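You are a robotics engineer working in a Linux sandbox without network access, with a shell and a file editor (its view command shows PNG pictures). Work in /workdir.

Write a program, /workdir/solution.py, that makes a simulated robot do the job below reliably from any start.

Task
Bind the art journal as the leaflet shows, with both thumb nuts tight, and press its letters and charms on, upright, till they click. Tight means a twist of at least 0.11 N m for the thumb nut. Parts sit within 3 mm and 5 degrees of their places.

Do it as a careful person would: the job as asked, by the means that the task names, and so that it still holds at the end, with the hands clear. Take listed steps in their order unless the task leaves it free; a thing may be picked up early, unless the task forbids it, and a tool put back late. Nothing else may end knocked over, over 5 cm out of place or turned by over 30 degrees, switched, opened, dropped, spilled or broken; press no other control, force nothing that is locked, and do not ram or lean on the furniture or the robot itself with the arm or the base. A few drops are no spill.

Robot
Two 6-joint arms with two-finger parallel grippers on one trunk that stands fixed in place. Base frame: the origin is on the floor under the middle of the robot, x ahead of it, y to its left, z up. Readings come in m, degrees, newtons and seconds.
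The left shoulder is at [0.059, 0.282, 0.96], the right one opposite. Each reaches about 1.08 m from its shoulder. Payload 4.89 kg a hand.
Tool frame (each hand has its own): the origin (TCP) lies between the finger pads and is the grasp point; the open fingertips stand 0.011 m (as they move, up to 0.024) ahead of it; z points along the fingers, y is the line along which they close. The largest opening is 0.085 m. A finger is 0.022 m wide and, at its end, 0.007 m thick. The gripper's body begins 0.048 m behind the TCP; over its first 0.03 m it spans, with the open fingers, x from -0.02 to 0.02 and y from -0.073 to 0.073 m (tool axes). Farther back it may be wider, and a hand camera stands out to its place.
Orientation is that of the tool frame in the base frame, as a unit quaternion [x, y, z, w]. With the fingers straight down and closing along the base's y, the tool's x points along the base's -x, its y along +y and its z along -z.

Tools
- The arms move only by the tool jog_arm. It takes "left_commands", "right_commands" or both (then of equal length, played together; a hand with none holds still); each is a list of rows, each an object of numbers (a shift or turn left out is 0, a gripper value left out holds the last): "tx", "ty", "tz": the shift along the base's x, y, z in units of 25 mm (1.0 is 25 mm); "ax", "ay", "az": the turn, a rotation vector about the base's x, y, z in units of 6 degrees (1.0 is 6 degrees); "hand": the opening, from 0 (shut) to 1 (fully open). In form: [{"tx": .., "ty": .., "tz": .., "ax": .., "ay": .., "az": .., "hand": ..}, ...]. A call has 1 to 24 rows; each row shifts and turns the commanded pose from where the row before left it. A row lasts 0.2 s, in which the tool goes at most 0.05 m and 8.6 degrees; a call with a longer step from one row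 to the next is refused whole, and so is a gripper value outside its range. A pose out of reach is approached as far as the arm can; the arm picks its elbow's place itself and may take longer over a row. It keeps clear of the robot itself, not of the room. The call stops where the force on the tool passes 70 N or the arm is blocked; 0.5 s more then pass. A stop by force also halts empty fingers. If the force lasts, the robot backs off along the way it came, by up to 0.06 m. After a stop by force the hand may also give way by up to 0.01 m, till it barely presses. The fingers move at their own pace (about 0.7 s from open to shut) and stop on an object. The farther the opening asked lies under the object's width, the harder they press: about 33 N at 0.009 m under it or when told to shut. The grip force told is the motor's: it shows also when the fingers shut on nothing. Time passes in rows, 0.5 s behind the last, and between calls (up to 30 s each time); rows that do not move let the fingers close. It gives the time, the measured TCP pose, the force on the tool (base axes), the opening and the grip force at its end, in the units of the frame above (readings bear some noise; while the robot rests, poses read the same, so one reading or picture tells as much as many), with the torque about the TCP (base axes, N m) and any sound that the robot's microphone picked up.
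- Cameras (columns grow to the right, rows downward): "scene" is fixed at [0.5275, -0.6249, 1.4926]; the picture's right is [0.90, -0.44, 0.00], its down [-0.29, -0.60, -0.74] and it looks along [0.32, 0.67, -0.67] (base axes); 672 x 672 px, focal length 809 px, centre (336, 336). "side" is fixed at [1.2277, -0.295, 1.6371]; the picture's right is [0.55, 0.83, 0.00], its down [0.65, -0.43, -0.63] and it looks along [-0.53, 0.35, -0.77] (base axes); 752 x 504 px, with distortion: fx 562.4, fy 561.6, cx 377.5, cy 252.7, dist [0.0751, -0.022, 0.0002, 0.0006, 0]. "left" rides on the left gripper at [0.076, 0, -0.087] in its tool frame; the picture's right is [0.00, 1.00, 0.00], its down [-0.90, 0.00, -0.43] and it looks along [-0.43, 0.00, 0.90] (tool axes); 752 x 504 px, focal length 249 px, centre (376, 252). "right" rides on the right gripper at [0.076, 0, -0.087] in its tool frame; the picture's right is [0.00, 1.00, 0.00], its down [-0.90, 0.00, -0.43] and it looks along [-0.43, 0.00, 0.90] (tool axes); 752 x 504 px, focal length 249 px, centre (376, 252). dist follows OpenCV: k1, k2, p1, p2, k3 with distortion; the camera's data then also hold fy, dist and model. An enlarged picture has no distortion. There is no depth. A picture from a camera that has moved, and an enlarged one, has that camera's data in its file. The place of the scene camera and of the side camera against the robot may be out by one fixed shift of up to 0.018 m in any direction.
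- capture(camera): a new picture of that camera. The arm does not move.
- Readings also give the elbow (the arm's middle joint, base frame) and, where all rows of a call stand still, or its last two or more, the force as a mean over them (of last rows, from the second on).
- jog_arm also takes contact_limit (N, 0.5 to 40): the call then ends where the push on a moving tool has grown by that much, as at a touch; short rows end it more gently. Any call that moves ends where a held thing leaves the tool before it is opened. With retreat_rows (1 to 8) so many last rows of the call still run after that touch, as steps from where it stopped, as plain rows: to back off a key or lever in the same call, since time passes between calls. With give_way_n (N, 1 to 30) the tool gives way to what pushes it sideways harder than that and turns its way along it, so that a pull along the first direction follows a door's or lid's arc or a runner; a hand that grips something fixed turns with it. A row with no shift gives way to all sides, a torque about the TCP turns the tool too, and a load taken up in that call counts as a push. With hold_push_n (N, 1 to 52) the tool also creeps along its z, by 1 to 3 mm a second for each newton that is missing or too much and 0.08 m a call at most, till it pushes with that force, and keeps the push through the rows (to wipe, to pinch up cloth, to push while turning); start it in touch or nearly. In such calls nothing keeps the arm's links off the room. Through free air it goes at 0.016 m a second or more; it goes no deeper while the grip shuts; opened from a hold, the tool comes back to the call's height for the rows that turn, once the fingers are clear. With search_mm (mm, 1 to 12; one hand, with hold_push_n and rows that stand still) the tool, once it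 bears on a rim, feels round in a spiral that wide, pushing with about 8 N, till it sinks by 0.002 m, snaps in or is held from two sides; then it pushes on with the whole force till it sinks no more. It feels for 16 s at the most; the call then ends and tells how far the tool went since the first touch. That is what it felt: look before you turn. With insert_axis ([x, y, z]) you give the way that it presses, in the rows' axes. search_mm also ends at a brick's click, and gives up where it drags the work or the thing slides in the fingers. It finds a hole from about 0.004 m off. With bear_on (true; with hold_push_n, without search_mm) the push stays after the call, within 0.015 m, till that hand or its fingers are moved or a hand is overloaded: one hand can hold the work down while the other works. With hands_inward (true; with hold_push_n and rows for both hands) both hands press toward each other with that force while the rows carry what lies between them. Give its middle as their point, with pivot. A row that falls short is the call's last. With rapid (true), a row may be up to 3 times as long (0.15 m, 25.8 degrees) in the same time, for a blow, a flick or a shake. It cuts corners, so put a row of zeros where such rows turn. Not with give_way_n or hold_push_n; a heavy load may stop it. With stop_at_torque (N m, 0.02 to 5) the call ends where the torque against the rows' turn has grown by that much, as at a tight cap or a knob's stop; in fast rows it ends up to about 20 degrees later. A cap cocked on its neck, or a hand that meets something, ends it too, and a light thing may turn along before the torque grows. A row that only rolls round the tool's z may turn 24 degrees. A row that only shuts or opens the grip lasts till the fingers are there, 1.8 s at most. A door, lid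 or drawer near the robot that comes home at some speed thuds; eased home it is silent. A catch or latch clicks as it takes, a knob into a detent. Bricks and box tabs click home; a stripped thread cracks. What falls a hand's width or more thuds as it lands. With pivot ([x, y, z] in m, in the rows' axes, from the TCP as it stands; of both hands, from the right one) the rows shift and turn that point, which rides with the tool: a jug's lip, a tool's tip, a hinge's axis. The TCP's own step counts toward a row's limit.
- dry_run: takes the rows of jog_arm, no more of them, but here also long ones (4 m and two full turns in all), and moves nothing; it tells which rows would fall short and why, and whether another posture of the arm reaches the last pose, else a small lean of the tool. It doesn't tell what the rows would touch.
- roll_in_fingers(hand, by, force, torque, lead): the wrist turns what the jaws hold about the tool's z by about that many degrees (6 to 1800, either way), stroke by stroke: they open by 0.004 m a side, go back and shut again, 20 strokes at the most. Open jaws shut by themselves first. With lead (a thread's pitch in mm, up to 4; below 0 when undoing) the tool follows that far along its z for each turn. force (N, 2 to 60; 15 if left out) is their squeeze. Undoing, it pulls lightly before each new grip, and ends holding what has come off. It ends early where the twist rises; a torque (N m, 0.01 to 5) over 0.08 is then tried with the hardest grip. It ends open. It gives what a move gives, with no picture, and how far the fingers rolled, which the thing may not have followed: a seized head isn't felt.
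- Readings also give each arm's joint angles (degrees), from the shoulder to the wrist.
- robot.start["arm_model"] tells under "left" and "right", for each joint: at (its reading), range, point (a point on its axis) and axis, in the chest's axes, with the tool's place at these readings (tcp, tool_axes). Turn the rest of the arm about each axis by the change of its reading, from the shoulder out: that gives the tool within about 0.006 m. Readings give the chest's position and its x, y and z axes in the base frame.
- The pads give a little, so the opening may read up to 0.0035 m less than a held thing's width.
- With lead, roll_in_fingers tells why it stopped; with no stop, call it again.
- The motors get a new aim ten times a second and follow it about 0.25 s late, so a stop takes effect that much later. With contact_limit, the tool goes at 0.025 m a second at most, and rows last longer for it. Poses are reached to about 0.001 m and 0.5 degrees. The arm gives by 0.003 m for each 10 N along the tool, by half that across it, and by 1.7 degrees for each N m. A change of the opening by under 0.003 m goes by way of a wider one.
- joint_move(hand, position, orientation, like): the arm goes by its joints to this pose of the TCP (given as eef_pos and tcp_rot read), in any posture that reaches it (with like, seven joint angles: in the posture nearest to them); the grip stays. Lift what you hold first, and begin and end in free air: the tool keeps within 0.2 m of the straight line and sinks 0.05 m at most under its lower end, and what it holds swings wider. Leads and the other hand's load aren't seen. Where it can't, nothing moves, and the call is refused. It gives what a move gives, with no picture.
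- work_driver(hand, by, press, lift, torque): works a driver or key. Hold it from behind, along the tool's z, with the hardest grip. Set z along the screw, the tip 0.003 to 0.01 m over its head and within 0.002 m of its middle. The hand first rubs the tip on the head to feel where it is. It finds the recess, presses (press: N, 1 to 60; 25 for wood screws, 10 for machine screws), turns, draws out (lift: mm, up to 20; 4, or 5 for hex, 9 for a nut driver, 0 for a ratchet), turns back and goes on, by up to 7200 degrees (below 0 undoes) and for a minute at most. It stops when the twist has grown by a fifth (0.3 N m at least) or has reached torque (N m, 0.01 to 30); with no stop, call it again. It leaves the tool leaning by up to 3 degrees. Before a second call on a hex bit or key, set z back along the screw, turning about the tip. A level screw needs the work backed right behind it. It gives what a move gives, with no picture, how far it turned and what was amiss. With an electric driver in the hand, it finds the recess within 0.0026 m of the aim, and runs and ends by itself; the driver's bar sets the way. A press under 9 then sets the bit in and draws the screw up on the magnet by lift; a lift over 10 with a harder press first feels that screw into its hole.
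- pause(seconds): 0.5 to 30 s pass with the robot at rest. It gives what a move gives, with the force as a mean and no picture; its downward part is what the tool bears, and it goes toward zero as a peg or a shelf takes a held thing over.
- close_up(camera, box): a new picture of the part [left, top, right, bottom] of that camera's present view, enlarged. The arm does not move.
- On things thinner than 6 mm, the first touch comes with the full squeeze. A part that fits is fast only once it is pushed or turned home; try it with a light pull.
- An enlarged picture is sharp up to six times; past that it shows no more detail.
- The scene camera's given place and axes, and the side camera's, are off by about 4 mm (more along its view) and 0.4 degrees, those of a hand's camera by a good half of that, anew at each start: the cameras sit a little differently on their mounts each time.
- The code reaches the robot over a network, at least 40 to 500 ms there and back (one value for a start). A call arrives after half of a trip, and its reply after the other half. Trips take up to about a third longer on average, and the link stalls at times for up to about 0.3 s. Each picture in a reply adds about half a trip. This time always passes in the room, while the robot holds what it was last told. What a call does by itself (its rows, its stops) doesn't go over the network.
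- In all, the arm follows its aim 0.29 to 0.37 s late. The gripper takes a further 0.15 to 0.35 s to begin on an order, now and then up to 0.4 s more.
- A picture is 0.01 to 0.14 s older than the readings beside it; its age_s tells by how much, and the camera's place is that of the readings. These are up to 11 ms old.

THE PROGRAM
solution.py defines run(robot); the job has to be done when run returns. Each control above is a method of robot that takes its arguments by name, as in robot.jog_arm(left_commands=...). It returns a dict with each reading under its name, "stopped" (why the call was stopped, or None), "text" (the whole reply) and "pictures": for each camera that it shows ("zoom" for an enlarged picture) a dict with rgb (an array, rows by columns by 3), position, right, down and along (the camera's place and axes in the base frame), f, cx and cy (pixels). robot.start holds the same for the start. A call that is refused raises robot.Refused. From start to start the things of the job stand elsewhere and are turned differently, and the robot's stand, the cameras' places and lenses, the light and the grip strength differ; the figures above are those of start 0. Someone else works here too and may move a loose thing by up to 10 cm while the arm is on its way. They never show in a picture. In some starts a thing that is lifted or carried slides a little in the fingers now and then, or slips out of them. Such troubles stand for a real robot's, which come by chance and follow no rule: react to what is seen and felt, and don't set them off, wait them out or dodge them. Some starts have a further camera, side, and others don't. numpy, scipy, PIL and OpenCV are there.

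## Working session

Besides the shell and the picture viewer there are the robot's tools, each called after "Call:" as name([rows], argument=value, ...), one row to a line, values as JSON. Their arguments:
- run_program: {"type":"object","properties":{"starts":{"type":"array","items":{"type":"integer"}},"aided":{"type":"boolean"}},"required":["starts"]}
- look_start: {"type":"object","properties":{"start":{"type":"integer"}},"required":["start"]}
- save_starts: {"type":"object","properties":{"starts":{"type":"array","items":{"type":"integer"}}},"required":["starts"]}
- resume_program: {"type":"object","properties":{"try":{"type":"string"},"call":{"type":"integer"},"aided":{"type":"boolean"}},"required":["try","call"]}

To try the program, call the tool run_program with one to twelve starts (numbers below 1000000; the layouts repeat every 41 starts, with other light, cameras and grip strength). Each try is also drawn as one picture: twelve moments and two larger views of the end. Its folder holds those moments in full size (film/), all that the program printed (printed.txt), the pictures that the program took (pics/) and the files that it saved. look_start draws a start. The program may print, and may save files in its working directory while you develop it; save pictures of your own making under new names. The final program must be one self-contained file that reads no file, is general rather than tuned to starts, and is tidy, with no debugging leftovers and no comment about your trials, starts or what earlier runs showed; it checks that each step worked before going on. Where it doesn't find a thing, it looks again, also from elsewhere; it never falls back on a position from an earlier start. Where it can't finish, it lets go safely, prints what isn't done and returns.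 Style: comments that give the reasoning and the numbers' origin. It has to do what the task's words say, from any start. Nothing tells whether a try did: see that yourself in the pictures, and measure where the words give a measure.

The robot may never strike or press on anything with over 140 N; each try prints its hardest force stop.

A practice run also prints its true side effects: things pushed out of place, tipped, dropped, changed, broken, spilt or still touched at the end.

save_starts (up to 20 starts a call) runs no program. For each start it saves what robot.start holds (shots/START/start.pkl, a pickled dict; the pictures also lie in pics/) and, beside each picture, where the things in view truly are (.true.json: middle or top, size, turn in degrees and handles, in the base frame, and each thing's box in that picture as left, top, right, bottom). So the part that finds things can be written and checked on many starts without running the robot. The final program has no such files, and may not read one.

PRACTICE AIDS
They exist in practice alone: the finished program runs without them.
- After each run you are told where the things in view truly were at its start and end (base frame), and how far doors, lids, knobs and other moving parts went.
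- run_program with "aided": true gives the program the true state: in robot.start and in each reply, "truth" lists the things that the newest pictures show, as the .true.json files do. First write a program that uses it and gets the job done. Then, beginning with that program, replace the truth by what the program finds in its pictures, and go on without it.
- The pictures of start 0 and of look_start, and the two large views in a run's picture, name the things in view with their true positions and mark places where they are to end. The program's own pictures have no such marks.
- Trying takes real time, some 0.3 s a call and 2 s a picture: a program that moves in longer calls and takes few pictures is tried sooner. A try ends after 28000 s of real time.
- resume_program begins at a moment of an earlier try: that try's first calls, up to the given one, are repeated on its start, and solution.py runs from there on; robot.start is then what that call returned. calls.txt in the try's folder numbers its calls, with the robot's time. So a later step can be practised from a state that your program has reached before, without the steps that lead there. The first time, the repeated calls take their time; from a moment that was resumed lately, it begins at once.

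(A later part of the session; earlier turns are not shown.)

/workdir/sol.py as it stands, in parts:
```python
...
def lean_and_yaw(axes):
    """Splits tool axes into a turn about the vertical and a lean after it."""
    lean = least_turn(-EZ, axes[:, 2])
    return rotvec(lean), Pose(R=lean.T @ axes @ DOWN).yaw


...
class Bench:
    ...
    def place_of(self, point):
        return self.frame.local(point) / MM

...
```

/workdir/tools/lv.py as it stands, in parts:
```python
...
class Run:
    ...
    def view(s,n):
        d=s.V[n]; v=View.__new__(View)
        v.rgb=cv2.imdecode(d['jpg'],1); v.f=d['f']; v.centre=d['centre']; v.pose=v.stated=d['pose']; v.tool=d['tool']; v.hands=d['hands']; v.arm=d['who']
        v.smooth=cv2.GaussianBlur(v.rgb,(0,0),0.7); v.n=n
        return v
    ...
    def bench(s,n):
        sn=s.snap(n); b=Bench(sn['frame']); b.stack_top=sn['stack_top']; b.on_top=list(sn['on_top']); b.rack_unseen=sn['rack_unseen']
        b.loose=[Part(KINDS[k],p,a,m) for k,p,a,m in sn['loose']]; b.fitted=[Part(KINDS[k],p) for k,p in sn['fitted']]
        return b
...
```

Call:
run_program(starts=[5,11,18,40,1029,1070,21,22], aided=true)

```text
start 5: the program ran to its end; ended at 1373 s after 531 calls; force stops 0; side effects: none; picture: runs/024_start5/film.png
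truly, at the start (base frame, m): pink journal page middle [0.858, -0.237, 0.843], turned 90.0 degrees; spacer strip middle [0.791, 0.247, 0.797], turned 28.0 degrees; yellow journal page middle [0.858, -0.327, 0.843], turned 90.0 degrees; spacer strip middle [0.816, 0.335, 0.799], turned 0.0 degrees; green journal page middle [0.858, -0.147, 0.843], turned 90.0 degrees; spacer strip middle [0.858, 0.335, 0.799], turned 0.0 degrees; blue journal page middle [0.858, -0.372, 0.843], turned 90.0 degrees; spacer strip middle [0.9, 0.335, 0.799], turned 0.0 degrees; purple journal page middle [0.858, -0.282, 0.843], turned 90.0 degrees; spacer strip middle [0.969, 0.34, 0.787], turned 180.0 degrees; front cover middle [0.858, -0.193, 0.843], turned 90.0 degrees; spine bar middle [0.858, 0.116, 0.8], turned -90.0 degrees; thumb nut middle [0.745, -0.017, 0.79], turned 28.0 degrees; thumb nut middle [0.949, 0.057, 0.795], turned 90.0 degrees; letter tile middle [0.747, 0.091, 0.791], turned 93.0 degrees; letter tile middle [0.898, 0.164, 0.794], turned 90.0 degrees
truly, at the end (base frame, m): pink journal page middle [0.857, 0.01, 0.826], turned -91.0 degrees; spacer strip middle [0.859, 0.054, 0.846], turned 89.0 degrees; yellow journal page middle [0.857, 0.01, 0.832], turned -91.0 degrees; spacer strip middle [0.858, 0.054, 0.84], turned 90.0 degrees; green journal page middle [0.857, 0.01, 0.839], turned -91.0 degrees; spacer strip middle [0.858, 0.053, 0.834], turned 90.0 degrees; blue journal page middle [0.857, 0.01, 0.845], turned -91.0 degrees; spacer strip middle [0.858, 0.054, 0.827], turned 90.0 degrees; purple journal page middle [0.857, 0.01, 0.852], turned -91.0 degrees; spacer strip middle [0.857, 0.054, 0.853], turned 89.0 degrees; front cover middle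 [0.857, 0.01, 0.859], turned -91.0 degrees; spine bar middle [0.858, 0.054, 0.862], turned -91.0 degrees; thumb nut middle [0.818, 0.054, 0.871], turned 123.0 degrees; thumb nut middle [0.949, 0.056, 0.795], turned 90.0 degrees; letter tile middle [0.747, 0.091, 0.791], turned 90.0 degrees; letter tile middle [0.898, 0.164, 0.794], turned 90.0 degrees
Trying again: there is no way to take hold of the thumb nut.
Trying again: the fingers do not get round the thumb nut.
Trying again: there is no way to take hold of the thumb nut.
Trying again: there is no way to take hold of the thumb nut.
Trying again: there is no way to take hold of the thumb nut.
Trying again: there is no way to take hold of the thumb nut.
Trying again: there is no way to take hold of the thumb nut.
Trying again: there is no way to take hold of the thumb nut.
Trying again: there is no way to take hold of the thumb nut.
Stopped: there is no way to take hold of the thumb nut. Not done: the far thumb nut, tightening the near thumb nut again, measuring the cover's studs, the letter D, the letter A, the letter D, the books charm, the heart charm, the bear charm, the last check.

start 11: the program ran to its end; ended at 1095 s after 401 calls; force stops 0; side effects: none; picture: runs/024_start11/film.png
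truly, at the start (base frame, m): pink journal page middle [0.758, -0.137, 0.843], turned 90.0 degrees; spacer strip middle [0.674, 0.435, 0.799], turned 0.0 degrees; yellow journal page middle [0.758, -0.227, 0.843], turned 90.0 degrees; spacer strip middle [0.716, 0.435, 0.799], turned 0.0 degrees; green journal page middle [0.758, -0.047, 0.843], turned 90.0 degrees; spacer strip middle [0.808, 0.483, 0.798], turned 12.0 degrees; blue journal page middle [0.758, -0.272, 0.843], turned 90.0 degrees; spacer strip middle [0.878, 0.426, 0.782], turned 2.0 degrees; purple journal page middle [0.758, -0.182, 0.843], turned 90.0 degrees; spacer strip middle [0.842, 0.435, 0.799], turned 0.0 degrees; front cover middle [0.758, -0.093, 0.843], turned 90.0 degrees; spine bar middle [0.761, 0.272, 0.798], turned 168.0 degrees; thumb nut middle [0.714, 0.179, 0.795], turned -87.0 degrees; thumb nut middle [0.837, 0.28, 0.795], turned -116.0 degrees; letter tile middle [0.646, 0.228, 0.791], turned 99.0 degrees; letter tile middle [0.735, 0.014, 0.794], turned 30.0 degrees
truly, at the end (base frame, m): pink journal page middle [0.789, 0.001, 0.813], turned 90.0 degrees; spacer strip middle [0.674, 0.435, 0.799], turned 0.0 degrees; yellow journal page middle [0.758, -0.227, 0.843], turned 90.0 degrees; spacer strip middle [0.716, 0.435, 0.799], turned 0.0 degrees; green journal page middle [0.756, -0.05, 0.843], turned -90.0 degrees; spacer strip middle [0.808, 0.482, 0.798], turned 12.0 degrees; blue journal page middle [0.758, -0.272, 0.843], turned 90.0 degrees; spacer strip middle [0.878, 0.426, 0.782], turned 2.0 degrees; purple journal page middle [0.758, -0.182, 0.843], turned 90.0 degrees; spacer strip middle [0.842, 0.435, 0.799], turned 0.0 degrees; front cover middle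 [0.758, -0.094, 0.843], turned 90.0 degrees; spine bar middle [0.76, 0.271, 0.798], turned -60.0 degrees; thumb nut middle [0.714, 0.179, 0.795], turned -87.0 degrees; thumb nut middle [0.837, 0.28, 0.795], turned -116.0 degrees; letter tile middle [0.645, 0.228, 0.79], turned 96.0 degrees; letter tile middle [0.732, 0.005, 0.794], turned 31.0 degrees
Trying again: the pink page slipped out of the fingers.
Stopped: the pink page cannot be got into a hand the right way up. Not done: the pink page, the spacer strip on the pink page, the yellow page, the spacer strip on the yellow page, the green page, the spacer strip on the green page, the blue page, the spacer strip on the blue page, the purple page, the spacer strip on the purple page, the front cover, the spine bar on the front cover, the near thumb nut, the far thumb nut, tightening the near thumb nut again, measuring the cover's studs, the letter D, the letter A, the letter D, the books charm, the heart charm, the bear charm, the last check.

start 18: the program ran to its end; ended at 1278 s after 543 calls; force stops 0; side effects: none; picture: runs/024_start18/film.png
truly, at the start (base frame, m): pink journal page middle [0.908, -0.237, 0.843], turned 90.0 degrees; spacer strip middle [0.821, 0.434, 0.794], turned -166.0 degrees; yellow journal page middle [0.908, -0.327, 0.843], turned 90.0 degrees; spacer strip middle [0.869, 0.242, 0.791], turned -107.0 degrees; green journal page middle [0.908, -0.147, 0.843], turned 90.0 degrees; spacer strip middle [0.913, 0.385, 0.798], turned -179.0 degrees; blue journal page middle [0.908, -0.372, 0.843], turned 90.0 degrees; spacer strip middle [0.95, 0.335, 0.799], turned 0.0 degrees; purple journal page middle [0.908, -0.282, 0.843], turned 90.0 degrees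; spacer strip middle [1.034, 0.308, 0.787], turned 169.0 degrees; front cover middle [0.908, -0.193, 0.843], turned 90.0 degrees; spine bar middle [0.908, 0.116, 0.8], turned -90.0 degrees; thumb nut middle [0.882, 0.08, 0.795], turned 27.0 degrees; thumb nut middle [0.855, 0.31, 0.795], turned -45.0 degrees; letter tile middle [0.792, 0.235, 0.79], turned 5.0 degrees; letter tile middle [0.915, 0.201, 0.794], turned 5.0 degrees
truly, at the end (base frame, m): pink journal page middle [0.907, 0.009, 0.826], turned -91.0 degrees; spacer strip middle [0.909, 0.053, 0.846], turned 90.0 degrees; yellow journal page middle [0.907, 0.009, 0.833], turned -91.0 degrees; spacer strip middle [0.908, 0.054, 0.827], turned 90.0 degrees; green journal page middle [0.907, 0.009, 0.839], turned -91.0 degrees; spacer strip middle [0.909, 0.053, 0.84], turned -90.0 degrees; blue journal page middle [0.907, 0.009, 0.845], turned -91.0 degrees; spacer strip middle [0.908, 0.053, 0.834], turned -91.0 degrees; purple journal page middle [0.907, 0.009, 0.852], turned -91.0 degrees; spacer strip middle [0.908, 0.053, 0.852], turned 90.0 degrees; front cover middle [0.907, 0.009, 0.859], turned -91.0 degrees; spine bar middle [0.908, 0.053, 0.862], turned -90.0 degrees; thumb nut middle [0.868, 0.053, 0.871], turned 72.0 degrees; thumb nut middle [0.948, 0.053, 0.871], turned 44.0 degrees; letter tile middle [0.857, -0.024, 0.865], turned -90.0 degrees; letter tile middle [0.857, -0.002, 0.864], turned -91.0 degrees
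Trying again: the fingers do not get round the letter D.
The journal is bound, and its letters and charms are on.

start 40: the program ran to its end; ended at 1294 s after 584 calls; force stops 0; side effects: none; picture: runs/024_start40/film.png
truly, at the start (base frame, m): pink journal page middle [0.858, -0.187, 0.843], turned 90.0 degrees; spacer strip middle [0.771, 0.314, 0.798], turned -161.0 degrees; yellow journal page middle [0.858, -0.277, 0.843], turned 90.0 degrees; spacer strip middle [0.816, 0.385, 0.799], turned 0.0 degrees; green journal page middle [0.858, -0.097, 0.843], turned 90.0 degrees; spacer strip middle [0.916, 0.477, 0.794], turned -161.0 degrees; blue journal page middle [0.858, -0.322, 0.843], turned 90.0 degrees; spacer strip middle [0.9, 0.385, 0.799], turned 0.0 degrees; purple journal page middle [0.858, -0.232, 0.843], turned 90.0 degrees; spacer strip middle [0.97, 0.359, 0.787], turned -180.0 degrees; front cover middle [0.858, -0.143, 0.843], turned 90.0 degrees; spine bar middle [0.886, 0.215, 0.802], turned 14.0 degrees; thumb nut middle [0.837, -0.054, 0.795], turned -58.0 degrees; thumb nut middle [0.755, 0.151, 0.795], turned 25.0 degrees; letter tile middle [0.859, 0.385, 0.794], turned 172.0 degrees; letter tile middle [0.946, -0.055, 0.794], turned -101.0 degrees
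truly, at the end (base frame, m): pink journal page middle [0.857, 0.06, 0.826], turned -91.0 degrees; spacer strip middle [0.858, 0.103, 0.84], turned -90.0 degrees; yellow journal page middle [0.856, 0.06, 0.833], turned -91.0 degrees; spacer strip middle [0.858, 0.104, 0.827], turned -90.0 degrees; green journal page middle [0.856, 0.06, 0.839], turned -91.0 degrees; spacer strip middle [0.858, 0.103, 0.846], turned -90.0 degrees; blue journal page middle [0.857, 0.06, 0.846], turned -91.0 degrees; spacer strip middle [0.858, 0.104, 0.833], turned 89.0 degrees; purple journal page middle [0.857, 0.06, 0.852], turned -91.0 degrees; spacer strip middle [0.858, 0.104, 0.852], turned -90.0 degrees; front cover middle [0.857, 0.06, 0.86], turned -91.0 degrees; spine bar middle [0.858, 0.105, 0.861], turned 90.0 degrees; thumb nut middle [0.898, 0.104, 0.871], turned -172.0 degrees; thumb nut middle [0.818, 0.104, 0.871], turned -66.0 degrees; letter tile middle [0.807, 0.071, 0.865], turned -90.0 degrees; letter tile middle [0.807, 0.049, 0.866], turned -90.0 degrees
Trying again: the letter A is not where it was seen.
Trying again: the books charm is not where it was seen.
Trying again: the heart charm has slid too far in the fingers.
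The journal is bound, and its letters and charms are on.

start 1029: the program ran to its end; ended at 308 s after 150 calls; force stops 0; side effects: none; picture: runs/024_start1029/film.png
truly, at the start (base frame, m): pink journal page middle [0.708, -0.187, 0.843], turned 90.0 degrees; spacer strip middle [0.624, 0.385, 0.799], turned 0.0 degrees; yellow journal page middle [0.708, -0.277, 0.843], turned 90.0 degrees; spacer strip middle [0.666, 0.385, 0.799], turned 0.0 degrees; green journal page middle [0.708, -0.097, 0.843], turned 90.0 degrees; spacer strip middle [0.708, 0.385, 0.799], turned 0.0 degrees; blue journal page middle [0.708, -0.322, 0.843], turned 90.0 degrees; spacer strip middle [0.75, 0.385, 0.799], turned 0.0 degrees; purple journal page middle [0.708, -0.232, 0.843], turned 90.0 degrees; spacer strip middle [0.792, 0.385, 0.799], turned 0.0 degrees; front cover middle [0.708, -0.143, 0.843], turned 90.0 degrees; spine bar middle [0.708, 0.166, 0.8], turned -90.0 degrees; thumb nut middle [0.595, 0.006, 0.791], turned 129.0 degrees; thumb nut middle [0.771, 0.222, 0.795], turned -26.0 degrees; letter tile middle [0.635, -0.037, 0.794], turned -80.0 degrees; letter tile middle [0.735, -0.015, 0.794], turned 139.0 degrees
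truly, at the end (base frame, m): pink journal page middle [0.708, 0.06, 0.826], turned -90.0 degrees; spacer strip middle [0.624, 0.386, 0.799], turned 0.0 degrees; yellow journal page middle [0.708, -0.276, 0.843], turned 90.0 degrees; spacer strip middle [0.666, 0.386, 0.799], turned 0.0 degrees; green journal page middle [0.708, -0.096, 0.843], turned 90.0 degrees; spacer strip middle [0.708, 0.386, 0.799], turned 0.0 degrees; blue journal page middle [0.708, -0.321, 0.843], turned 90.0 degrees; spacer strip middle [0.75, 0.385, 0.799], turned 0.0 degrees; purple journal page middle [0.708, -0.231, 0.843], turned 90.0 degrees; spacer strip middle [0.792, 0.385, 0.799], turned 0.0 degrees; front cover middle [0.708, 0.059, 0.833], turned -90.0 degrees; spine bar middle [0.708, 0.166, 0.8], turned -90.0 degrees; thumb nut middle [0.595, 0.006, 0.791], turned 130.0 degrees; thumb nut middle [0.771, 0.222, 0.795], turned -26.0 degrees; letter tile middle [0.635, -0.037, 0.794], turned -80.0 degrees; letter tile middle [0.688, -0.041, 0.794], turned -46.0 degrees

start 1070: the program ran to its end; ended at 517 s after 203 calls; force stops 0; side effects: none; picture: runs/024_start1070/film.png
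truly, at the start (base frame, m): pink journal page middle [0.708, -0.187, 0.843], turned 90.0 degrees; spacer strip middle [0.624, 0.385, 0.799], turned 0.0 degrees; yellow journal page middle [0.708, -0.277, 0.843], turned 90.0 degrees; spacer strip middle [0.666, 0.385, 0.799], turned 0.0 degrees; green journal page middle [0.708, -0.097, 0.843], turned 90.0 degrees; spacer strip middle [0.708, 0.385, 0.799], turned 0.0 degrees; blue journal page middle [0.708, -0.322, 0.843], turned 90.0 degrees; spacer strip middle [0.75, 0.385, 0.799], turned 0.0 degrees; purple journal page middle [0.708, -0.232, 0.843], turned 90.0 degrees; spacer strip middle [0.792, 0.385, 0.799], turned 0.0 degrees; front cover middle [0.708, -0.143, 0.843], turned 90.0 degrees; spine bar middle [0.708, 0.166, 0.8], turned -90.0 degrees; thumb nut middle [0.595, 0.006, 0.791], turned 129.0 degrees; thumb nut middle [0.771, 0.222, 0.795], turned -26.0 degrees; letter tile middle [0.635, -0.037, 0.794], turned -80.0 degrees; letter tile middle [0.735, -0.015, 0.794], turned 139.0 degrees
truly, at the end (base frame, m): pink journal page middle [0.706, 0.06, 0.826], turned -91.0 degrees; spacer strip middle [0.624, 0.385, 0.799], turned 0.0 degrees; yellow journal page middle [0.706, 0.06, 0.833], turned -91.0 degrees; spacer strip middle [0.666, 0.385, 0.799], turned 0.0 degrees; green journal page middle [0.708, -0.097, 0.843], turned 90.0 degrees; spacer strip middle [0.708, 0.385, 0.799], turned 0.0 degrees; blue journal page middle [0.708, -0.322, 0.843], turned 90.0 degrees; spacer strip middle [0.75, 0.385, 0.799], turned 0.0 degrees; purple journal page middle [0.708, -0.232, 0.843], turned 90.0 degrees; spacer strip middle [0.792, 0.385, 0.799], turned 0.0 degrees; front cover middle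 [0.708, -0.143, 0.843], turned 90.0 degrees; spine bar middle [0.708, 0.166, 0.8], turned -90.0 degrees; thumb nut middle [0.595, 0.006, 0.791], turned 129.0 degrees; thumb nut middle [0.771, 0.222, 0.795], turned -26.0 degrees; letter tile middle [0.635, -0.037, 0.794], turned -80.0 degrees; letter tile middle [0.686, -0.041, 0.794], turned -47.0 degrees

start 21: the program ran to its end; ended at 1370 s after 595 calls; force stops 0; side effects: aj books on the floor; picture: runs/024_start21/film.png
truly, at the start (base frame, m): pink journal page middle [0.858, -0.287, 0.843], turned 90.0 degrees; spacer strip middle [0.833, 0.34, 0.799], turned 43.0 degrees; yellow journal page middle [0.858, -0.377, 0.843], turned 90.0 degrees; spacer strip middle [0.778, 0.113, 0.791], turned -175.0 degrees; green journal page middle [0.858, -0.197, 0.843], turned 90.0 degrees; spacer strip middle [0.913, 0.388, 0.788], turned -70.0 degrees; blue journal page middle [0.858, -0.422, 0.843], turned 90.0 degrees; spacer strip middle [0.836, 0.193, 0.797], turned -170.0 degrees; purple journal page middle [0.858, -0.332, 0.843], turned 90.0 degrees; spacer strip middle [0.942, 0.285, 0.799], turned 0.0 degrees; front cover middle [0.858, -0.243, 0.843], turned 90.0 degrees; spine bar middle [0.876, -0.139, 0.792], turned 102.0 degrees; thumb nut middle [0.908, 0.032, 0.795], turned 179.0 degrees; thumb nut middle [0.835, 0.066, 0.795], turned -72.0 degrees; letter tile middle [0.975, 0.252, 0.785], turned -3.0 degrees; letter tile middle [0.948, 0.041, 0.794], turned -1.0 degrees
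truly, at the end (base frame, m): pink journal page middle [0.858, -0.041, 0.826], turned -90.0 degrees; spacer strip middle [0.858, 0.003, 0.846], turned 89.0 degrees; yellow journal page middle [0.856, -0.041, 0.833], turned -91.0 degrees; spacer strip middle [0.858, 0.004, 0.827], turned 91.0 degrees; green journal page middle [0.856, -0.04, 0.839], turned -91.0 degrees; spacer strip middle [0.858, 0.003, 0.853], turned 90.0 degrees; blue journal page middle [0.856, -0.041, 0.845], turned -91.0 degrees; spacer strip middle [0.857, 0.003, 0.84], turned -91.0 degrees; purple journal page middle [0.857, -0.041, 0.852], turned -90.0 degrees; spacer strip middle [0.858, 0.003, 0.834], turned -90.0 degrees; front cover middle [0.857, -0.04, 0.859], turned -91.0 degrees; spine bar middle [0.857, 0.004, 0.862], turned 90.0 degrees; thumb nut middle [0.898, 0.003, 0.871], turned 38.0 degrees; thumb nut middle [0.818, 0.003, 0.871], turned 99.0 degrees; letter tile middle [0.806, -0.074, 0.865], turned -90.0 degrees; letter tile middle [0.806, -0.052, 0.864], turned -91.0 degrees
Trying again: the spine bar did not come up with the jaws.
Trying again: the spine bar is not where it was seen.
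Trying again: the letter D slipped out of the fingers.
Trying again: the right arm finds no clear way.
Stopped: no books charm can be found. Not done: the books charm, the heart charm, the bear charm, the last check.

start 22: the program ran to its end; ended at 1466 s after 601 calls; force stops 0; side effects: none; picture: runs/024_start22/film.png
truly, at the start (base frame, m): pink journal page middle [0.708, -0.237, 0.843], turned 90.0 degrees; spacer strip middle [0.634, 0.281, 0.799], turned -1.0 degrees; yellow journal page middle [0.708, -0.327, 0.843], turned 90.0 degrees; spacer strip middle [0.772, 0.248, 0.797], turned 0.0 degrees; green journal page middle [0.708, -0.147, 0.843], turned 90.0 degrees; spacer strip middle [0.708, 0.335, 0.799], turned 0.0 degrees; blue journal page middle [0.708, -0.372, 0.843], turned 90.0 degrees; spacer strip middle [0.831, 0.362, 0.786], turned 9.0 degrees; purple journal page middle [0.708, -0.282, 0.843], turned 90.0 degrees; spacer strip middle [0.792, 0.335, 0.799], turned 0.0 degrees; front cover middle [0.708, -0.193, 0.843], turned 90.0 degrees; spine bar middle [0.8, -0.035, 0.792], turned 0.0 degrees; thumb nut middle [0.591, 0.218, 0.786], turned -9.0 degrees; thumb nut middle [0.739, -0.113, 0.795], turned -45.0 degrees; letter tile middle [0.622, 0.379, 0.794], turned 1.0 degrees; letter tile middle [0.68, 0.17, 0.794], turned -90.0 degrees
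truly, at the end (base frame, m): pink journal page middle [0.707, 0.01, 0.826], turned -91.0 degrees; spacer strip middle [0.709, 0.054, 0.846], turned -90.0 degrees; yellow journal page middle [0.707, 0.01, 0.833], turned -91.0 degrees; spacer strip middle [0.709, 0.054, 0.84], turned 91.0 degrees; green journal page middle [0.707, 0.01, 0.839], turned -91.0 degrees; spacer strip middle [0.709, 0.054, 0.834], turned -90.0 degrees; blue journal page middle [0.707, 0.01, 0.845], turned -91.0 degrees; spacer strip middle [0.709, 0.054, 0.852], turned 90.0 degrees; purple journal page middle [0.707, 0.01, 0.852], turned -91.0 degrees; spacer strip middle [0.709, 0.055, 0.827], turned -90.0 degrees; front cover middle [0.707, 0.01, 0.859], turned -91.0 degrees; spine bar middle [0.708, 0.055, 0.862], turned 90.0 degrees; thumb nut middle [0.748, 0.054, 0.871], turned 42.0 degrees; thumb nut middle [0.668, 0.054, 0.871], turned -70.0 degrees; letter tile middle [0.657, -0.023, 0.864], turned -91.0 degrees; letter tile middle [0.657, -0.001, 0.864], turned -91.0 degrees
Trying again: the left arm finds no clear way.
Trying again: the letter D did not come up with the jaws.
Trying again: the fingers do not get round the bear charm.
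Trying again: the fingers do not get round the bear charm.
The journal is bound, and its letters and charms are on.
```

```bash
cd /workdir; tail -qn1 runs/024_start*/log.txt; grep "TOP\|RESULT\|MISHAP" runs/024_start1029/log.txt runs/024_start1070/log.txt | sed 's/ T\[[^]]*\]//g; s/.*log.txt://' | cut -c1-150
```

```text
  307.7 END real 510 cpu 36
  516.8 END real 912 cpu 184
 1095.1 END real 1813 cpu 482
 1278.2 END real 3072 cpu 132
 1370.1 END real 3252 cpu 235
 1466.3 END real 3421 cpu 326
 1294.1 END real 3153 cpu 271
 1373.0 END real 3249 cpu 914
  182.6 TOP pink page 0 0 at l p[ 0.1 -6.7 49.4] F[-0.5, -1.0, -0.2] w84.6/0.1 want [-0.  -7.  49.7]
  184.3 TOP shut l p[  1.1 -10.5  53. ] F[2.5, -9.7, 5.9] w68.6/8.1
  189.5 TOP pink page 1 0 at l p[ 0.5 -7.  47.8] F[-0.6, -0.1, 0.2] w85.3/0.1 want [ 0.  -7.  48.7]
  191.5 TOP shut l p[  1.1 -10.6  53.3] F[0.6, -8.9, 9.3] w68.0/8.2
  201.3 TOP pink page 2.5 0 at l p[ 0.1 -6.8 47.1] F[0.5, 0.6, 2.4] w85.5/0.1 want [ 0.  -7.  47.2]
  203.7 TOP shut l p[  0.2 -10.3  53.1] F[0.4, -8.9, 14.3] w68.4/11.2
  209.1 TOP pink page 1 -3 at l p[-0.1 -9.8 48.4] F[0.2, 0.6, 0.8] w85.3/0.0 want [  0.  -10.   48.7]
  210.9 TOP shut l p[  0.6 -10.8  53.4] F[-0.1, -0.8, 8.7] w68.1/6.7
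  215.9 TOP pink page 1 3 at l p[-0.8 -3.8 48.9] F[0.4, 0.2, 0.3] w85.3/0.1 want [-0.  -4.  48.7]
  217.8 TOP shut l p[-0.6 -9.5 53.4] F[-0.7, -14.4, 6.9] w68.2/8.9
  268.8 TOP front cover 0 0 at l p[  3.5 -11.1  69.4] F[0.6, -0.4, 0.0] w19.4/0.0 want [  4.  -12.   68.9]
  270.8 TOP shut l p[  3.4 -11.2  72.2] F[-1.0, 0.4, 5.8] w0.1/34.2
  276.1 TOP front cover 1 0 at l p[  3.9 -12.2  68.8] F[0.0, 0.6, -0.3] w20.1/0.0 want [  4.  -12.   67.9]
  278.0 TOP shut l p[  4.2 -12.2  72.1] F[-1.2, -1.1, 8.0] w0.0/33.6
  287.1 TOP front cover 2.5 0 at l p[  4.6 -12.4  68.6] F[-1.1, 2.4, 3.2] w20.1/0.0 want [  4.  -12.   66.4]
  289.1 TOP shut l p[  5.2 -12.4  72.1] F[-0.6, 0.3, 11.2] w0.0/33.4
  294.0 TOP front cover 1 -3 at l p[  4.1 -14.8  69. ] F[0.1, -0.3, 1.2] w20.1/0.1 want [  4.  -15.   67.9]
  296.0 TOP shut l p[  4.  -14.   72.2] F[-0.7, 2.6, 9.7] w0.0/34.1
  301.1 TOP front cover 1 3 at l p[ 4.4 -9.6 68.8] F[0.9, 1.5, 2.4] w19.6/0.0 want [ 4.  -9.  67.9]
  303.1 TOP shut l p[  4.3 -10.2  72. ] F[-0.4, -1.2, 8.9] w0.0/33.6
  159.7 MISHAP injected [ -10. -112.   70.] view 29 l p[-228.2  389.9  270.3] F[-0.3, -0.4, 0.5] w84.9/0.0 r p[-139.   -89.6  112. ] F[0.1, 0.5, 0.3] 
  213.0 RESULT ok pink page
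  240.0 MISHAP injected [  12. -112.   70.] view 34 l p[-228.   390.9  270.4] F[-0.4, -1.4, -0.7] w84.9/0.1 r p[-116.   -90.9  113.8] F[0.6, -0.5, 1.1
  516.8 RESULT ok yellow page
```

```bash
cd /workdir; f() { awk -v a=$2 -v b=$3 '$1>=a && $1<=b' runs/024_start$1/log.txt | grep -v "aligned\|it sank" | sed 's/ T\[[^]]*\]//g; s/ r p\[.*//; s/\[\[.*//' | cut -c1-${4:-170}; }; grep -n "thumb nut" runs/024_start5/log.txt | head -8 | cut -c1-190; echo; grep -n "=====" runs/024_start5/log.txt | sed -n '1,2p;13,20p'; f 5 850 1130 | grep -v "push\|resists\|grip" | head -50
```

```text
13:   83.0     thumb nut [-113.4  -27.    -0.3] y89.9 t39.5 s0.71 m0.77 | err[-0.4 -0.1 -1.7] ty118 tt39
14:   83.0     thumb nut [91.4 47.1  5.4] y40.4 t0.0 s0.52 m0.53 | err[ 0.4  0.1 -1. ] ty180 tt0
16:  139.2     thumb nut [-113.2  -26.7    1.6] y90.0 t40.6 s0.69 m0.76 | err[-0.2  0.2  0.2] ty118 tt39
24:  165.4 free_up thumb nut [91.4 47.1  5.4] y40.4 t0.0 s0.52 m0.53 | err[ 0.4  0.1 -1. ] ty180 tt0
25:  165.4  slide thumb nut [91.4 47.1  5.4] y40.4 t0.0 s0.52 m0.53 | err[ 0.4  0.1 -1. ] ty180 tt0
27:  165.4  MISHAP there is no way to take hold of the thumb nut [91.4 47.1  5.4] view 36 l p[136.5 275.7 153.5] F[0.6, 0.3, 0.1] T[-0.01, 0.02, 0.0] w85.2/0.1 r p[-379.  -460.7  269.9] F[0.
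28:  205.0 stock views [37, 38, 39] missing ['thumb nut']
131:  581.6  stock views [62, 63, 64] missing ['thumb nut']

23:  165.4 ===== bind_sheet ['pink page'] real 322
38:  243.8 ===== lay_strip ['spacer strip'] real 525
186:  787.8 ===== screw_nut [array([-40,  44])] real 1600
208:  911.0 ===== screw_nut [array([40, 44])] real 2027
  897.5 STOP  the torque grew by the amount asked
  911.0 pat 0.1
  911.0 ===== screw_nut [array([40, 44])] real 2027
  911.0 pick thumb nut [91.3 53.8  7.9] y74.1 t89.2 s0.74 m0.37 | err[0.3 6.8 1.5] ty180 tt0 -> l restage c154 yaw31 lean15 o26 in[ 6.   0.  21.2]
  914.5  confirm 85 thumb nut [91.3 53.8  7.9] y74.1 t89.2 s0.74 m0.37 | err[0.3 6.8 1.5] ty180 tt0
  918.8  touch l p[93.9 61.8 31.3] F[-0.4, 0.0, 0.9] w26.0/0.7 short [-0.3 -0.2 -2.9]
  920.4  MISHAP the fingers do not get round the thumb nut [91.3 53.8  7.9] view 85 l p[88.2 71.4 73.5] F[0.1, 0.4, -0.2] w26.0/0.1
  930.7 stock views [86, 87, 88] missing ['thumb nut']
  954.7 stock views [89, 90, 91, 92, 93, 94, 95, 96] missing []
  954.7     thumb nut [90.5 47.2  7.9] y40.8 t0.0 s0.63 m0.62 | err[-0.6  1.2  1.5] ty180 tt0
  954.7 free_up thumb nut [90.5 47.2  7.9] y40.8 t0.0 s0.63 m0.62 | err[-0.6  1.2  1.5] ty180 tt0
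  954.7  slide thumb nut [90.5 47.2  7.9] y40.8 t0.0 s0.63 m0.62 | err[-0.6  1.2  1.5] ty180 tt0
  954.7  slid to None
  954.7  MISHAP there is no way to take hold of the thumb nut [90.5 47.2  7.9] view 96 l p[-30.1 460.2 218.5] F[-0.5, -0.2, 0.7] w85.1/0.0
  994.5 stock views [97, 98, 99] missing ['thumb nut']
 1018.5 stock views [100, 101, 102, 103, 104, 105, 106, 107] missing []
 1018.5     thumb nut [91.5 46.7  6. ] y59.3 t0.0 s0.61 m0.56 | err[ 0.4  0.7 -0.4] ty180 tt0
 1018.5 free_up thumb nut [91.5 46.7  6. ] y59.3 t0.0 s0.61 m0.56 | err[ 0.4  0.7 -0.4] ty180 tt0
 1018.5  slide thumb nut [91.5 46.7  6. ] y59.3 t0.0 s0.61 m0.56 | err[ 0.4  0.7 -0.4] ty180 tt0
 1018.5  slid to None
 1018.5  MISHAP there is no way to take hold of the thumb nut [91.5 46.7  6. ] view 107 l p[-30.4 458.3 217.7] F[-0.5, 0.5, 0.0] w85.1/0.2
 1058.5 stock views [108, 109, 110] missing ['thumb nut']
 1082.3 stock views [111, 112, 113, 114, 115, 116, 117, 118] missing []
 1082.3     heart charm [-94.7 -91.1   1. ] y87.5 t0.0 s0.85 m0.65
 1082.3     books charm [ -48.8 -124.8   -1.1] y33.1 t0.0 s0.83 m0.43
 1082.3     thumb nut [91.3 47.1  6.4] y12.8 t2.8 s0.67 m0.58 | err[0.3 1.1 0. ] ty180 tt0
 1082.3 free_up thumb nut [91.3 47.1  6.4] y12.8 t2.8 s0.67 m0.58 | err[0.3 1.1 0. ] ty180 tt0
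 1082.3  slide thumb nut [91.3 47.1  6.4] y12.8 t2.8 s0.67 m0.58 | err[0.3 1.1 0. ] ty180 tt0
 1082.3  slid to None
 1082.3  MISHAP there is no way to take hold of the thumb nut [91.3 47.1  6.4] view 118 l p[-29.9 460.7 217.5] F[0.1, 0.4, -0.3] w85.1/0.1
 1122.2 stock views [119, 120, 121] missing ['thumb nut']
```

```bash
cd /workdir; f() { awk -v a=$2 -v b=$3 '$1>=a && $1<=b' runs/024_start$1/log.txt | grep -v "aligned\|it sank" | sed 's/ T\[[^]]*\]//g; s/ r p\[.*//; s/\[\[.*//' | cut -c1-${4:-170}; }; f 11 100 700 150 | grep -v "stock views\|grip\|confirm" | head -60
```

```text
  107.8 bench [758.1 110.  788.7] -0.01 ['gre', 'fro', 'pin', 'pur', 'yel', 'blu'] [0.39, 0.7, 0.4, 0.42, 0.48, 0.57]
  107.8 ===== bind_sheet ['pink page'] real 207
  107.8 pick pink page [   0.4 -250.    54.6] y-0.1 t90.6 s0.40 m0.29 | err[ 0.5 -3.   0.4] ty180 tt91 -> r D c0 yaw1 lean75 o22 in[ 9.8 -2.  77.1]
  124.2 picked
  127.4  STOP  the held thing left the tool
  127.4  MISHAP the pink page slipped out of the fingers [  1.4 -93.7 155.8] view 27 l p[-278.9  341.4  269.8] F[-0.3, 1.0, 0.4] w85.3/0.1
  139.0 search_sheet pink page [28, 29, 30] ['pink page [  19.  -108.    27.9] y-6.1 t152.0 s0.52 m0.48 | err[0.1 0.9 1.6] ty181 tt152
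  139.0 free_up pink page [  19.  -108.    27.9] y-6.1 t152.0 s0.52 m0.48 | err[0.1 0.9 1.6] ty181 tt152
  139.0  slide pink page [  19.  -108.    27.9] y-6.1 t152.0 s0.52 m0.48 | err[0.1 0.9 1.6] ty181 tt152
  157.9   touch l p[  19.1 -108.3   58.9] F[-0.4, 0.4, 1.9] w0.4/24.4 short [-0.   0.2 -3.9]
  159.7   push 5 True l p[  19.4 -108.3   58.1] F[-0.8, 0.9, 6.5] w0.4/24.2 yaw 84
  162.7   push 11 True l p[   4.3 -107.    56.9] F[2.9, 3.1, 4.3] w0.4/24.5 yaw 84
  163.8   push 2 True l p[  -7.3 -107.    56.8] F[3.8, 2.9, 6.5] w0.4/24.2 yaw 84
  165.2  slid to [  -1.  -108.    27.9]
  174.3  search_sheet pink page [31, 32, 33] ['pink page [  16.7 -108.    27.4] y-3.0 t152.0 s0.53 m0.44 | err[-0.3  1.   2.1] ty180 tt152
  174.3 free_up pink page [  16.7 -108.    27.4] y-3.0 t152.0 s0.53 m0.44 | err[-0.3  1.   2.1] ty180 tt152
  174.3  slide pink page [  16.7 -108.    27.4] y-3.0 t152.0 s0.53 m0.44 | err[-0.3  1.   2.1] ty180 tt152
  195.0   touch l p[  17.1 -108.1   57.7] F[-0.7, 0.1, 0.1] w0.2/25.1 short [-0.4  0.1 -3.2]
  196.8   push 5 True l p[  17.  -108.3   57.1] F[-1.3, 0.6, 4.4] w0.2/23.9 yaw 87
  199.8   push 11 True l p[   2.4 -107.5   56.4] F[2.2, 3.6, 4.3] w0.2/24.4 yaw 87
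  200.9   push 2 True l p[  -9.7 -107.4   56. ] F[2.9, 3.4, 5.5] w0.2/24.1 yaw 87
  202.3  slid to [  -3.3 -108.    27.4]
  211.5  search_sheet pink page [34, 35, 36] []
  232.2 search_sheet pink page [37, 38, 39] []
  251.6 search_sheet pink page [40, 41, 42] []
  251.6     letter D [-112.8  118.6    0.8] y-171.9 t30.0 s0.63 m0.46 | err[-0.8  0.6 -1.5] ty187 tt30
  251.6     heart charm [-111.1   35.6    2.9] y172.4 t40.6 s0.69 m0.49
  251.6     thumb nut [ 78. 169.   6.] y7.6 t0.0 s0.80 m0.57 | err[-0.9 -1.1 -0.3] ty-26 tt0
  274.0 sheet 43 pink page [   1.7 -292.2   52.7] y-0.2 t89.7 s0.74 m0.08 | err[ -14.3 -183.2   28.4] ty180 tt153
  274.0 sheet 43 pink page [   1.7 -292.2   52.8] y179.7 t89.7 s0.72 m0.08 | err[ -14.3 -183.2   28.5] ty180 tt153
  274.0 sheet 43 pink page [   1.2 -292.1   53.2] y0.4 t90.3 s0.63 m0.08 | err[ -14.8 -183.1   28.9] ty180 tt153
  274.0 sheet 43 pink page [   1.2 -292.1   53.1] y-179.6 t90.3 s0.58 m0.07 | err[ -14.8 -183.1   28.8] ty180 tt153
  274.0 search_sheet pink page [43, 44, 45] []
  306.4 search_sheet pink page [46, 47, 48, 49, 50, 51, 52, 53] []
  306.4     letter D [-112.7  117.9    2. ] y-171.3 t28.8 s0.69 m0.56 | err[-0.6 -0.1 -0.3] ty187 tt30
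  306.4     thumb nut [ 78.9 169.8   5.2] y11.1 t0.0 s0.77 m0.68 | err[ 0.  -0.2 -1.1] ty-26 tt0
  331.6 sheet 54 pink page [  17.2 -119.2   23.4] y67.8 t157.8 s0.20 m0.27 | err[  1.2 -10.2  -0.9] ty180 tt153
  331.6 sheet 54 pink page [  13.  -122.1   25. ] y30.5 t148.6 s0.33 m0.24 | err[ -3.  -13.1   0.7] ty180 tt153
  331.6 sheet 54 pink page [  17.2 -119.5   22.6] y-121.3 t161.2 s0.20 m0.27 | err[  1.3 -10.6  -1.7] ty180 tt153
  331.6 sheet 54 pink page [  12.1 -122.2   27.3] y-153.5 t148.5 s0.33 m0.23 | err[ -3.8 -13.3   3. ] ty180 tt153
  331.6 sheet 54 pink page [  18.3 -115.8   30.2] y-165.0 t1.6 s0.20 m0.09 | err[ 2.3 -6.8  5.9] ty180 tt153
  331.6 sheet 54 pink page [  13.  -111.6   32.7] y44.7 t94.9 s0.09 m0.05 | err[-3.  -2.6  8.4] ty180 tt153
  331.6 sheet 54 pink page [  18.7 -122.6   24.2] y-34.7 t93.2 s0.24 m0.10 | err[  2.7 -13.6  -0.1] ty180 tt153
  331.6 sheet 54 pink page [   9.3 -116.9   23.1] y24.3 t91.2 s0.42 m0.12 | err[-6.6 -8.  -1.2] ty180 tt153
  331.6 sheet 54 pink page [  20.6 -127.8   17.8] y-145.9 t93.0 s0.34 m0.13 | err[  4.6 -18.8  -6.5] ty180 tt153
  331.6 sheet 54 pink page [  21.3 -122.2   22. ] y11.1 t177.6 s0.20 m0.22 | err[  5.3 -13.3  -2.3] ty180 tt153
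  331.6 sheet 54 pink page [  25.3 -120.6   18.9] y41.4 t161.3 s0.21 m0.29 | err[  9.3 -11.6  -5.4] ty180 tt153
  331.6 sheet 54 pink page [  24.6 -119.8   20.3] y-151.7 t158.1 s0.30 m0.23 | err[  8.6 -10.8  -4. ] ty180 tt153
  331.6 sheet 54 pink page [  22.8 -120.8   24.8] y34.8 t160.1 s0.27 m0.29 | err[  6.9 -11.9   0.5] ty180 tt153
  331.6 sheet 54 pink page [  21.5 -118.9   23.9] y-136.0 t163.0 s0.25 m0.26 | err[ 5.6 -9.9 -0.4] ty180 tt153
  331.6 sheet 54 pink page [  21.9 -124.5   28.4] y-164.0 t0.6 s0.21 m0.07 | err[  5.9 -15.5   4.1] ty180 tt153
  331.6 sheet 54 pink page [  23.  -126.9   40.6] y87.7 t89.6 s0.37 m0.13 | err[  7.  -18.   16.3] ty180 tt153
  331.6 sheet 54 pink page [  34.7 -113.2   32.4] y-78.8 t81.2 s0.38 m0.10 | err[18.7 -4.2  8.1] ty180 tt153
  331.6 sheet 54 pink page [  23.5 -122.5   20.4] y-2.6 t88.7 s0.25 m0.10 | err[  7.5 -13.5  -3.9] ty180 tt153
  331.6 sheet 54 pink page [  21.9 -125.2   17.4] y-153.5 t90.6 s0.29 m0.12 | err[  5.9 -16.2  -6.9] ty180 tt153
  331.6 sheet 54 pink page [  22.3 -120.5   20.4] y20.4 t175.7 s0.28 m0.23 | err[  6.3 -11.6  -3.9] ty180 tt153
  331.6 sheet 54 pink page [  20.5 -122.8   26.9] y7.1 t151.9 s0.40 m0.32 | err[  4.6 -13.9   2.6] ty180 tt153
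  331.6 sheet 54 pink page [  21.8 -121.1   24.8] y-153.0 t159.3 s0.31 m0.29 | err[  5.9 -12.1   0.5] ty180 tt153
  331.6 sheet 54 pink page [  15.8 -121.    24.7] y35.2 t153.6 s0.26 m0.26 | err[ -0.2 -12.    0.3] ty180 tt153
  331.6 sheet 54 pink page [  15.  -119.1   26.9] y-117.6 t160.1 s0.22 m0.28 | err[ -1.  -10.2   2.6] ty180 tt153
```

```bash
cd /workdir; cat > /tmp/f.sh <<'EOF'
f() { awk -v a=$3 -v b=$4 '$1>=a && $1<=b' /workdir/runs/$1_start$2/log.txt | grep -v "aligned\|it sank\| sheet [0-9]" | sed 's/ T\[[^]]*\]//g; s/\[\[.*//; s/  */ /g; s/ F\[[^]]*\]//g' | cut -c1-${5:-170}; }
EOF
. /tmp/f.sh; grep "books" runs/024_start21/log.txt | head -5 | cut -c1-150; grep MISHAP runs/024_start21/log.txt | cut -c1-110; f 024 21 1000 1290 175| grep -v "push\|resists\|stock views\|grip" | tail -42
```

```text
   63.4     books charm [-110.5   84.3    2.7] y157.6 t31.5 s0.81 m0.38
 1016.3     books charm [-111.9   84.6    2.7] y162.1 t28.9 s0.79 m0.42
 1069.9 ===== press_ornament ['books charm', 54, -31] real 2719
 1069.9 pick books charm [-111.9   84.6    2.7] y162.1 t28.9 s0.79 m0.42 -> r D c29 yaw-17 lean24 o36 in[-0.   0.  21.7]
 1075.8  confirm 88 books charm [-113.1   84.4    2.7] y164.7 t28.9 s0.73 m0.52
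  488.1  MISHAP the spine bar did not come up with the jaws [ 18.2 -99.3   3.5] view 53 l p[-378.   489.7  270
  504.9  MISHAP the spine bar is not where it was seen [ 17.1 -94.7   3.5] view 57 l p[ -61.3 -110.8   70.2] F
 1009.1  MISHAP the letter D slipped out of the fingers [  1.9 128.6 117.1] view 78 l p[  2.9 127.8 139.4] F[0
 1082.3  MISHAP the right arm finds no clear way [ 50.2 -32.  106.7] view 88 l p[-52.  -38.5 127.3] F[0.6, -0.
 1005.4 picked l p[118.2 292.2 43.2] w22.0/27.5
 1009.1 HEARD thud
 1009.1 STOP the held thing left the tool
 1009.1 MISHAP the letter D slipped out of the fingers [ 1.9 128.6 117.1] view 78 l p[ 2.9 127.8 139.4] w0.0/22.7 r p[-378.9 -410. 271.1] w0.4/22.0
 1016.3 letter D [ 53.6 250.1 10. ] y76.3 t23.8 s0.75 m0.40 | err[-0.4 -0.2 1.3] ty78 tt27
 1016.3 books charm [-111.9 84.6 2.7] y162.1 t28.9 s0.79 m0.42
 1016.3 pick letter D [ 53.6 250.1 10. ] y76.3 t23.8 s0.75 m0.40 | err[-0.4 -0.2 1.3] ty78 tt27 -> l restage c87 yaw76 lean5 o30 in[ 3. -0. 21.8]
 1024.2 confirm 82 letter D [ 53.8 250.3 10. ] y77.6 t23.8 s0.77 m0.46 | err[-0.3 -0. 1.3] ty78 tt27
 1030.6 picked l p[ 53.7 252.1 57.3] w20.0/27.4
 1030.6 set_down letter D
 1036.8 touch l p[-19. 330.2 26. ] w20.0/27.5 short [-0.1 -0.2 -2.7]
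 1040.0 set at [-30. 330. 5.] l p[ -3.8 330. 68.8] w30.4/0.0 lean 19
 1045.9 letter D [-29.6 329.7 5. ] y-0.9 t0.0 s0.72 m0.58 | err[ 0.4 -0.6 0.3] ty0 tt0
 1045.9 pick letter D [-29.6 329.7 5. ] y-0.9 t0.0 s0.72 m0.58 | err[ 0.4 -0.6 0.3] ty0 tt0 -> l D c15 yaw89 lean0 o32 in[-3. 0. 21.]
 1051.6 confirm 86 letter D [-29.6 330.3 5. ] y-0.3 t0.0 s0.84 m0.38 | err[0.4 0.1 0.3] ty0 tt0
 1058.1 picked l p[-30.1 326.7 51.1] w22.2/27.7
 1063.0 load [87] moved 2.3 [-1. -0.1 1.5] [0.6 1.8 0.8] letter D [-51.7 -33.5 83. ] y-1.2 t1.6 s0.94 m0.30 | err[ 0.2 1.2 -1.7] ty0 tt0
 1066.8 HEARD snap
 1066.8 touch l p[-51.5 -37.4 96.7] w22.2/27.8 short [-0.1 -0.8 -3.1]
 1066.8 felt on [-51.6 -32.3 74. ] mouth [-51.9 -33.3 78.8]
 1069.9 ===== press_ornament ['books charm', 54, -31] real 2719
 1069.9 pick books charm [-111.9 84.6 2.7] y162.1 t28.9 s0.79 m0.42 -> r D c29 yaw-17 lean24 o36 in[-0. 0. 21.7]
 1075.8 confirm 88 books charm [-113.1 84.4 2.7] y164.7 t28.9 s0.73 m0.52
 1082.3 picked r p[-121.8 82.8 47.3] w26.1/27.7
 1082.3 MISHAP the right arm finds no clear way [ 50.2 -32. 106.7] view 88 l p[-52. -38.5 127.3] w27.5/0.0 r p[-121.8 82.8 47.3] w26.1/27.7
 1089.6 set_down books charm
 1094.5 HEARD thud, thud, thud
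 1096.1 set at [-70. 160. 5.] r p[-144.9 97.9 146.8] w36.2/0.0 lean 18
```

```bash
cd /workdir; . /tmp/f.sh; awk '$2>=1066 && $2<=1097' runs/024_start21/calls.txt | tr '\n' ';'; echo; python3 - <<'EOF'
import sys; sys.path[:0]=['.','tools']
from sol import *
import lv
r=lv.Run('024_start21')
for n in (86,87,88,89):
    v=r.view(n); b=r.bench(n)
    print(n,r.V['views'][n]['t'],v.arm if hasattr(v,'arm') else '',[(b.place_of(p.p).round(),np.degrees(lean_and_yaw(p.R)[0]).round(),round(lean_and_yaw(p.R)[1])) for p,o in v.hands])
EOF
sed -n 1,60p tools/fake.py | grep -n "def " ; grep -n "def \|class " tools/lv.py; f 024 21 1096 1130 200 | head
```

```text
487 1066.8 s jog_arm;488 1068.5 s jog_arm;489 1069.9 s jog_arm;490 1071.6 s jog_arm;491 1075.8 s jog_arm;492 1076.0 s close_up;493 1079.0 s jog_arm;494 1080.5 s jog_arm;495 1082.3 s jog_arm;496 1089.6 s jog_arm;497 1092.0 s jog_arm;498 1093.0 s jog_arm;499 1094.5 s jog_arm;500 1096.1 s jog_arm;
4:    def __init__(s,st): s.start=st
5:def crew(s): return Crew(R(truth.start(s%41)))
7:def world(s):
15:def seats(b,k):
19:def desc(b,g):
23:def pdesc(b,p): return f"{p.kind.name} {b.place_of(p.pose.p).round(1)} y{p.pose.yaw:.0f} t{p.pose.tilt:.0f} s{p.support:.2f} m{p.merit:.2f}"
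7:class Run:
8:    def __init__(s,name):
10:    def view(s,n):
15:    def snap(s,n): return s.d['end'] if n is None else s.V[n]['snap']
16:    def bench(s,n):
20:    def truth(s,n,name=''):
23:    def sheet(s,ns,path,cols=3,w=500):
31:def pd(b,p): return f"{p.kind.name} {b.place_of(p.pose.p).round(1)} y{p.pose.yaw:.1f} t{p.pose.tilt:.1f} s{p.support:.2f} m{p.merit:.2f}"
 1096.1 set at [-70. 160. 5.] r p[-144.9 97.9 146.8] w36.2/0.0 lean 18
 1110.3 stock views [89, 90, 91] missing ['books charm']Traceback (most recent call last):
  File "<stdin>", line 7, in <module>
TypeError: list indices must be integers or slices, not str
```

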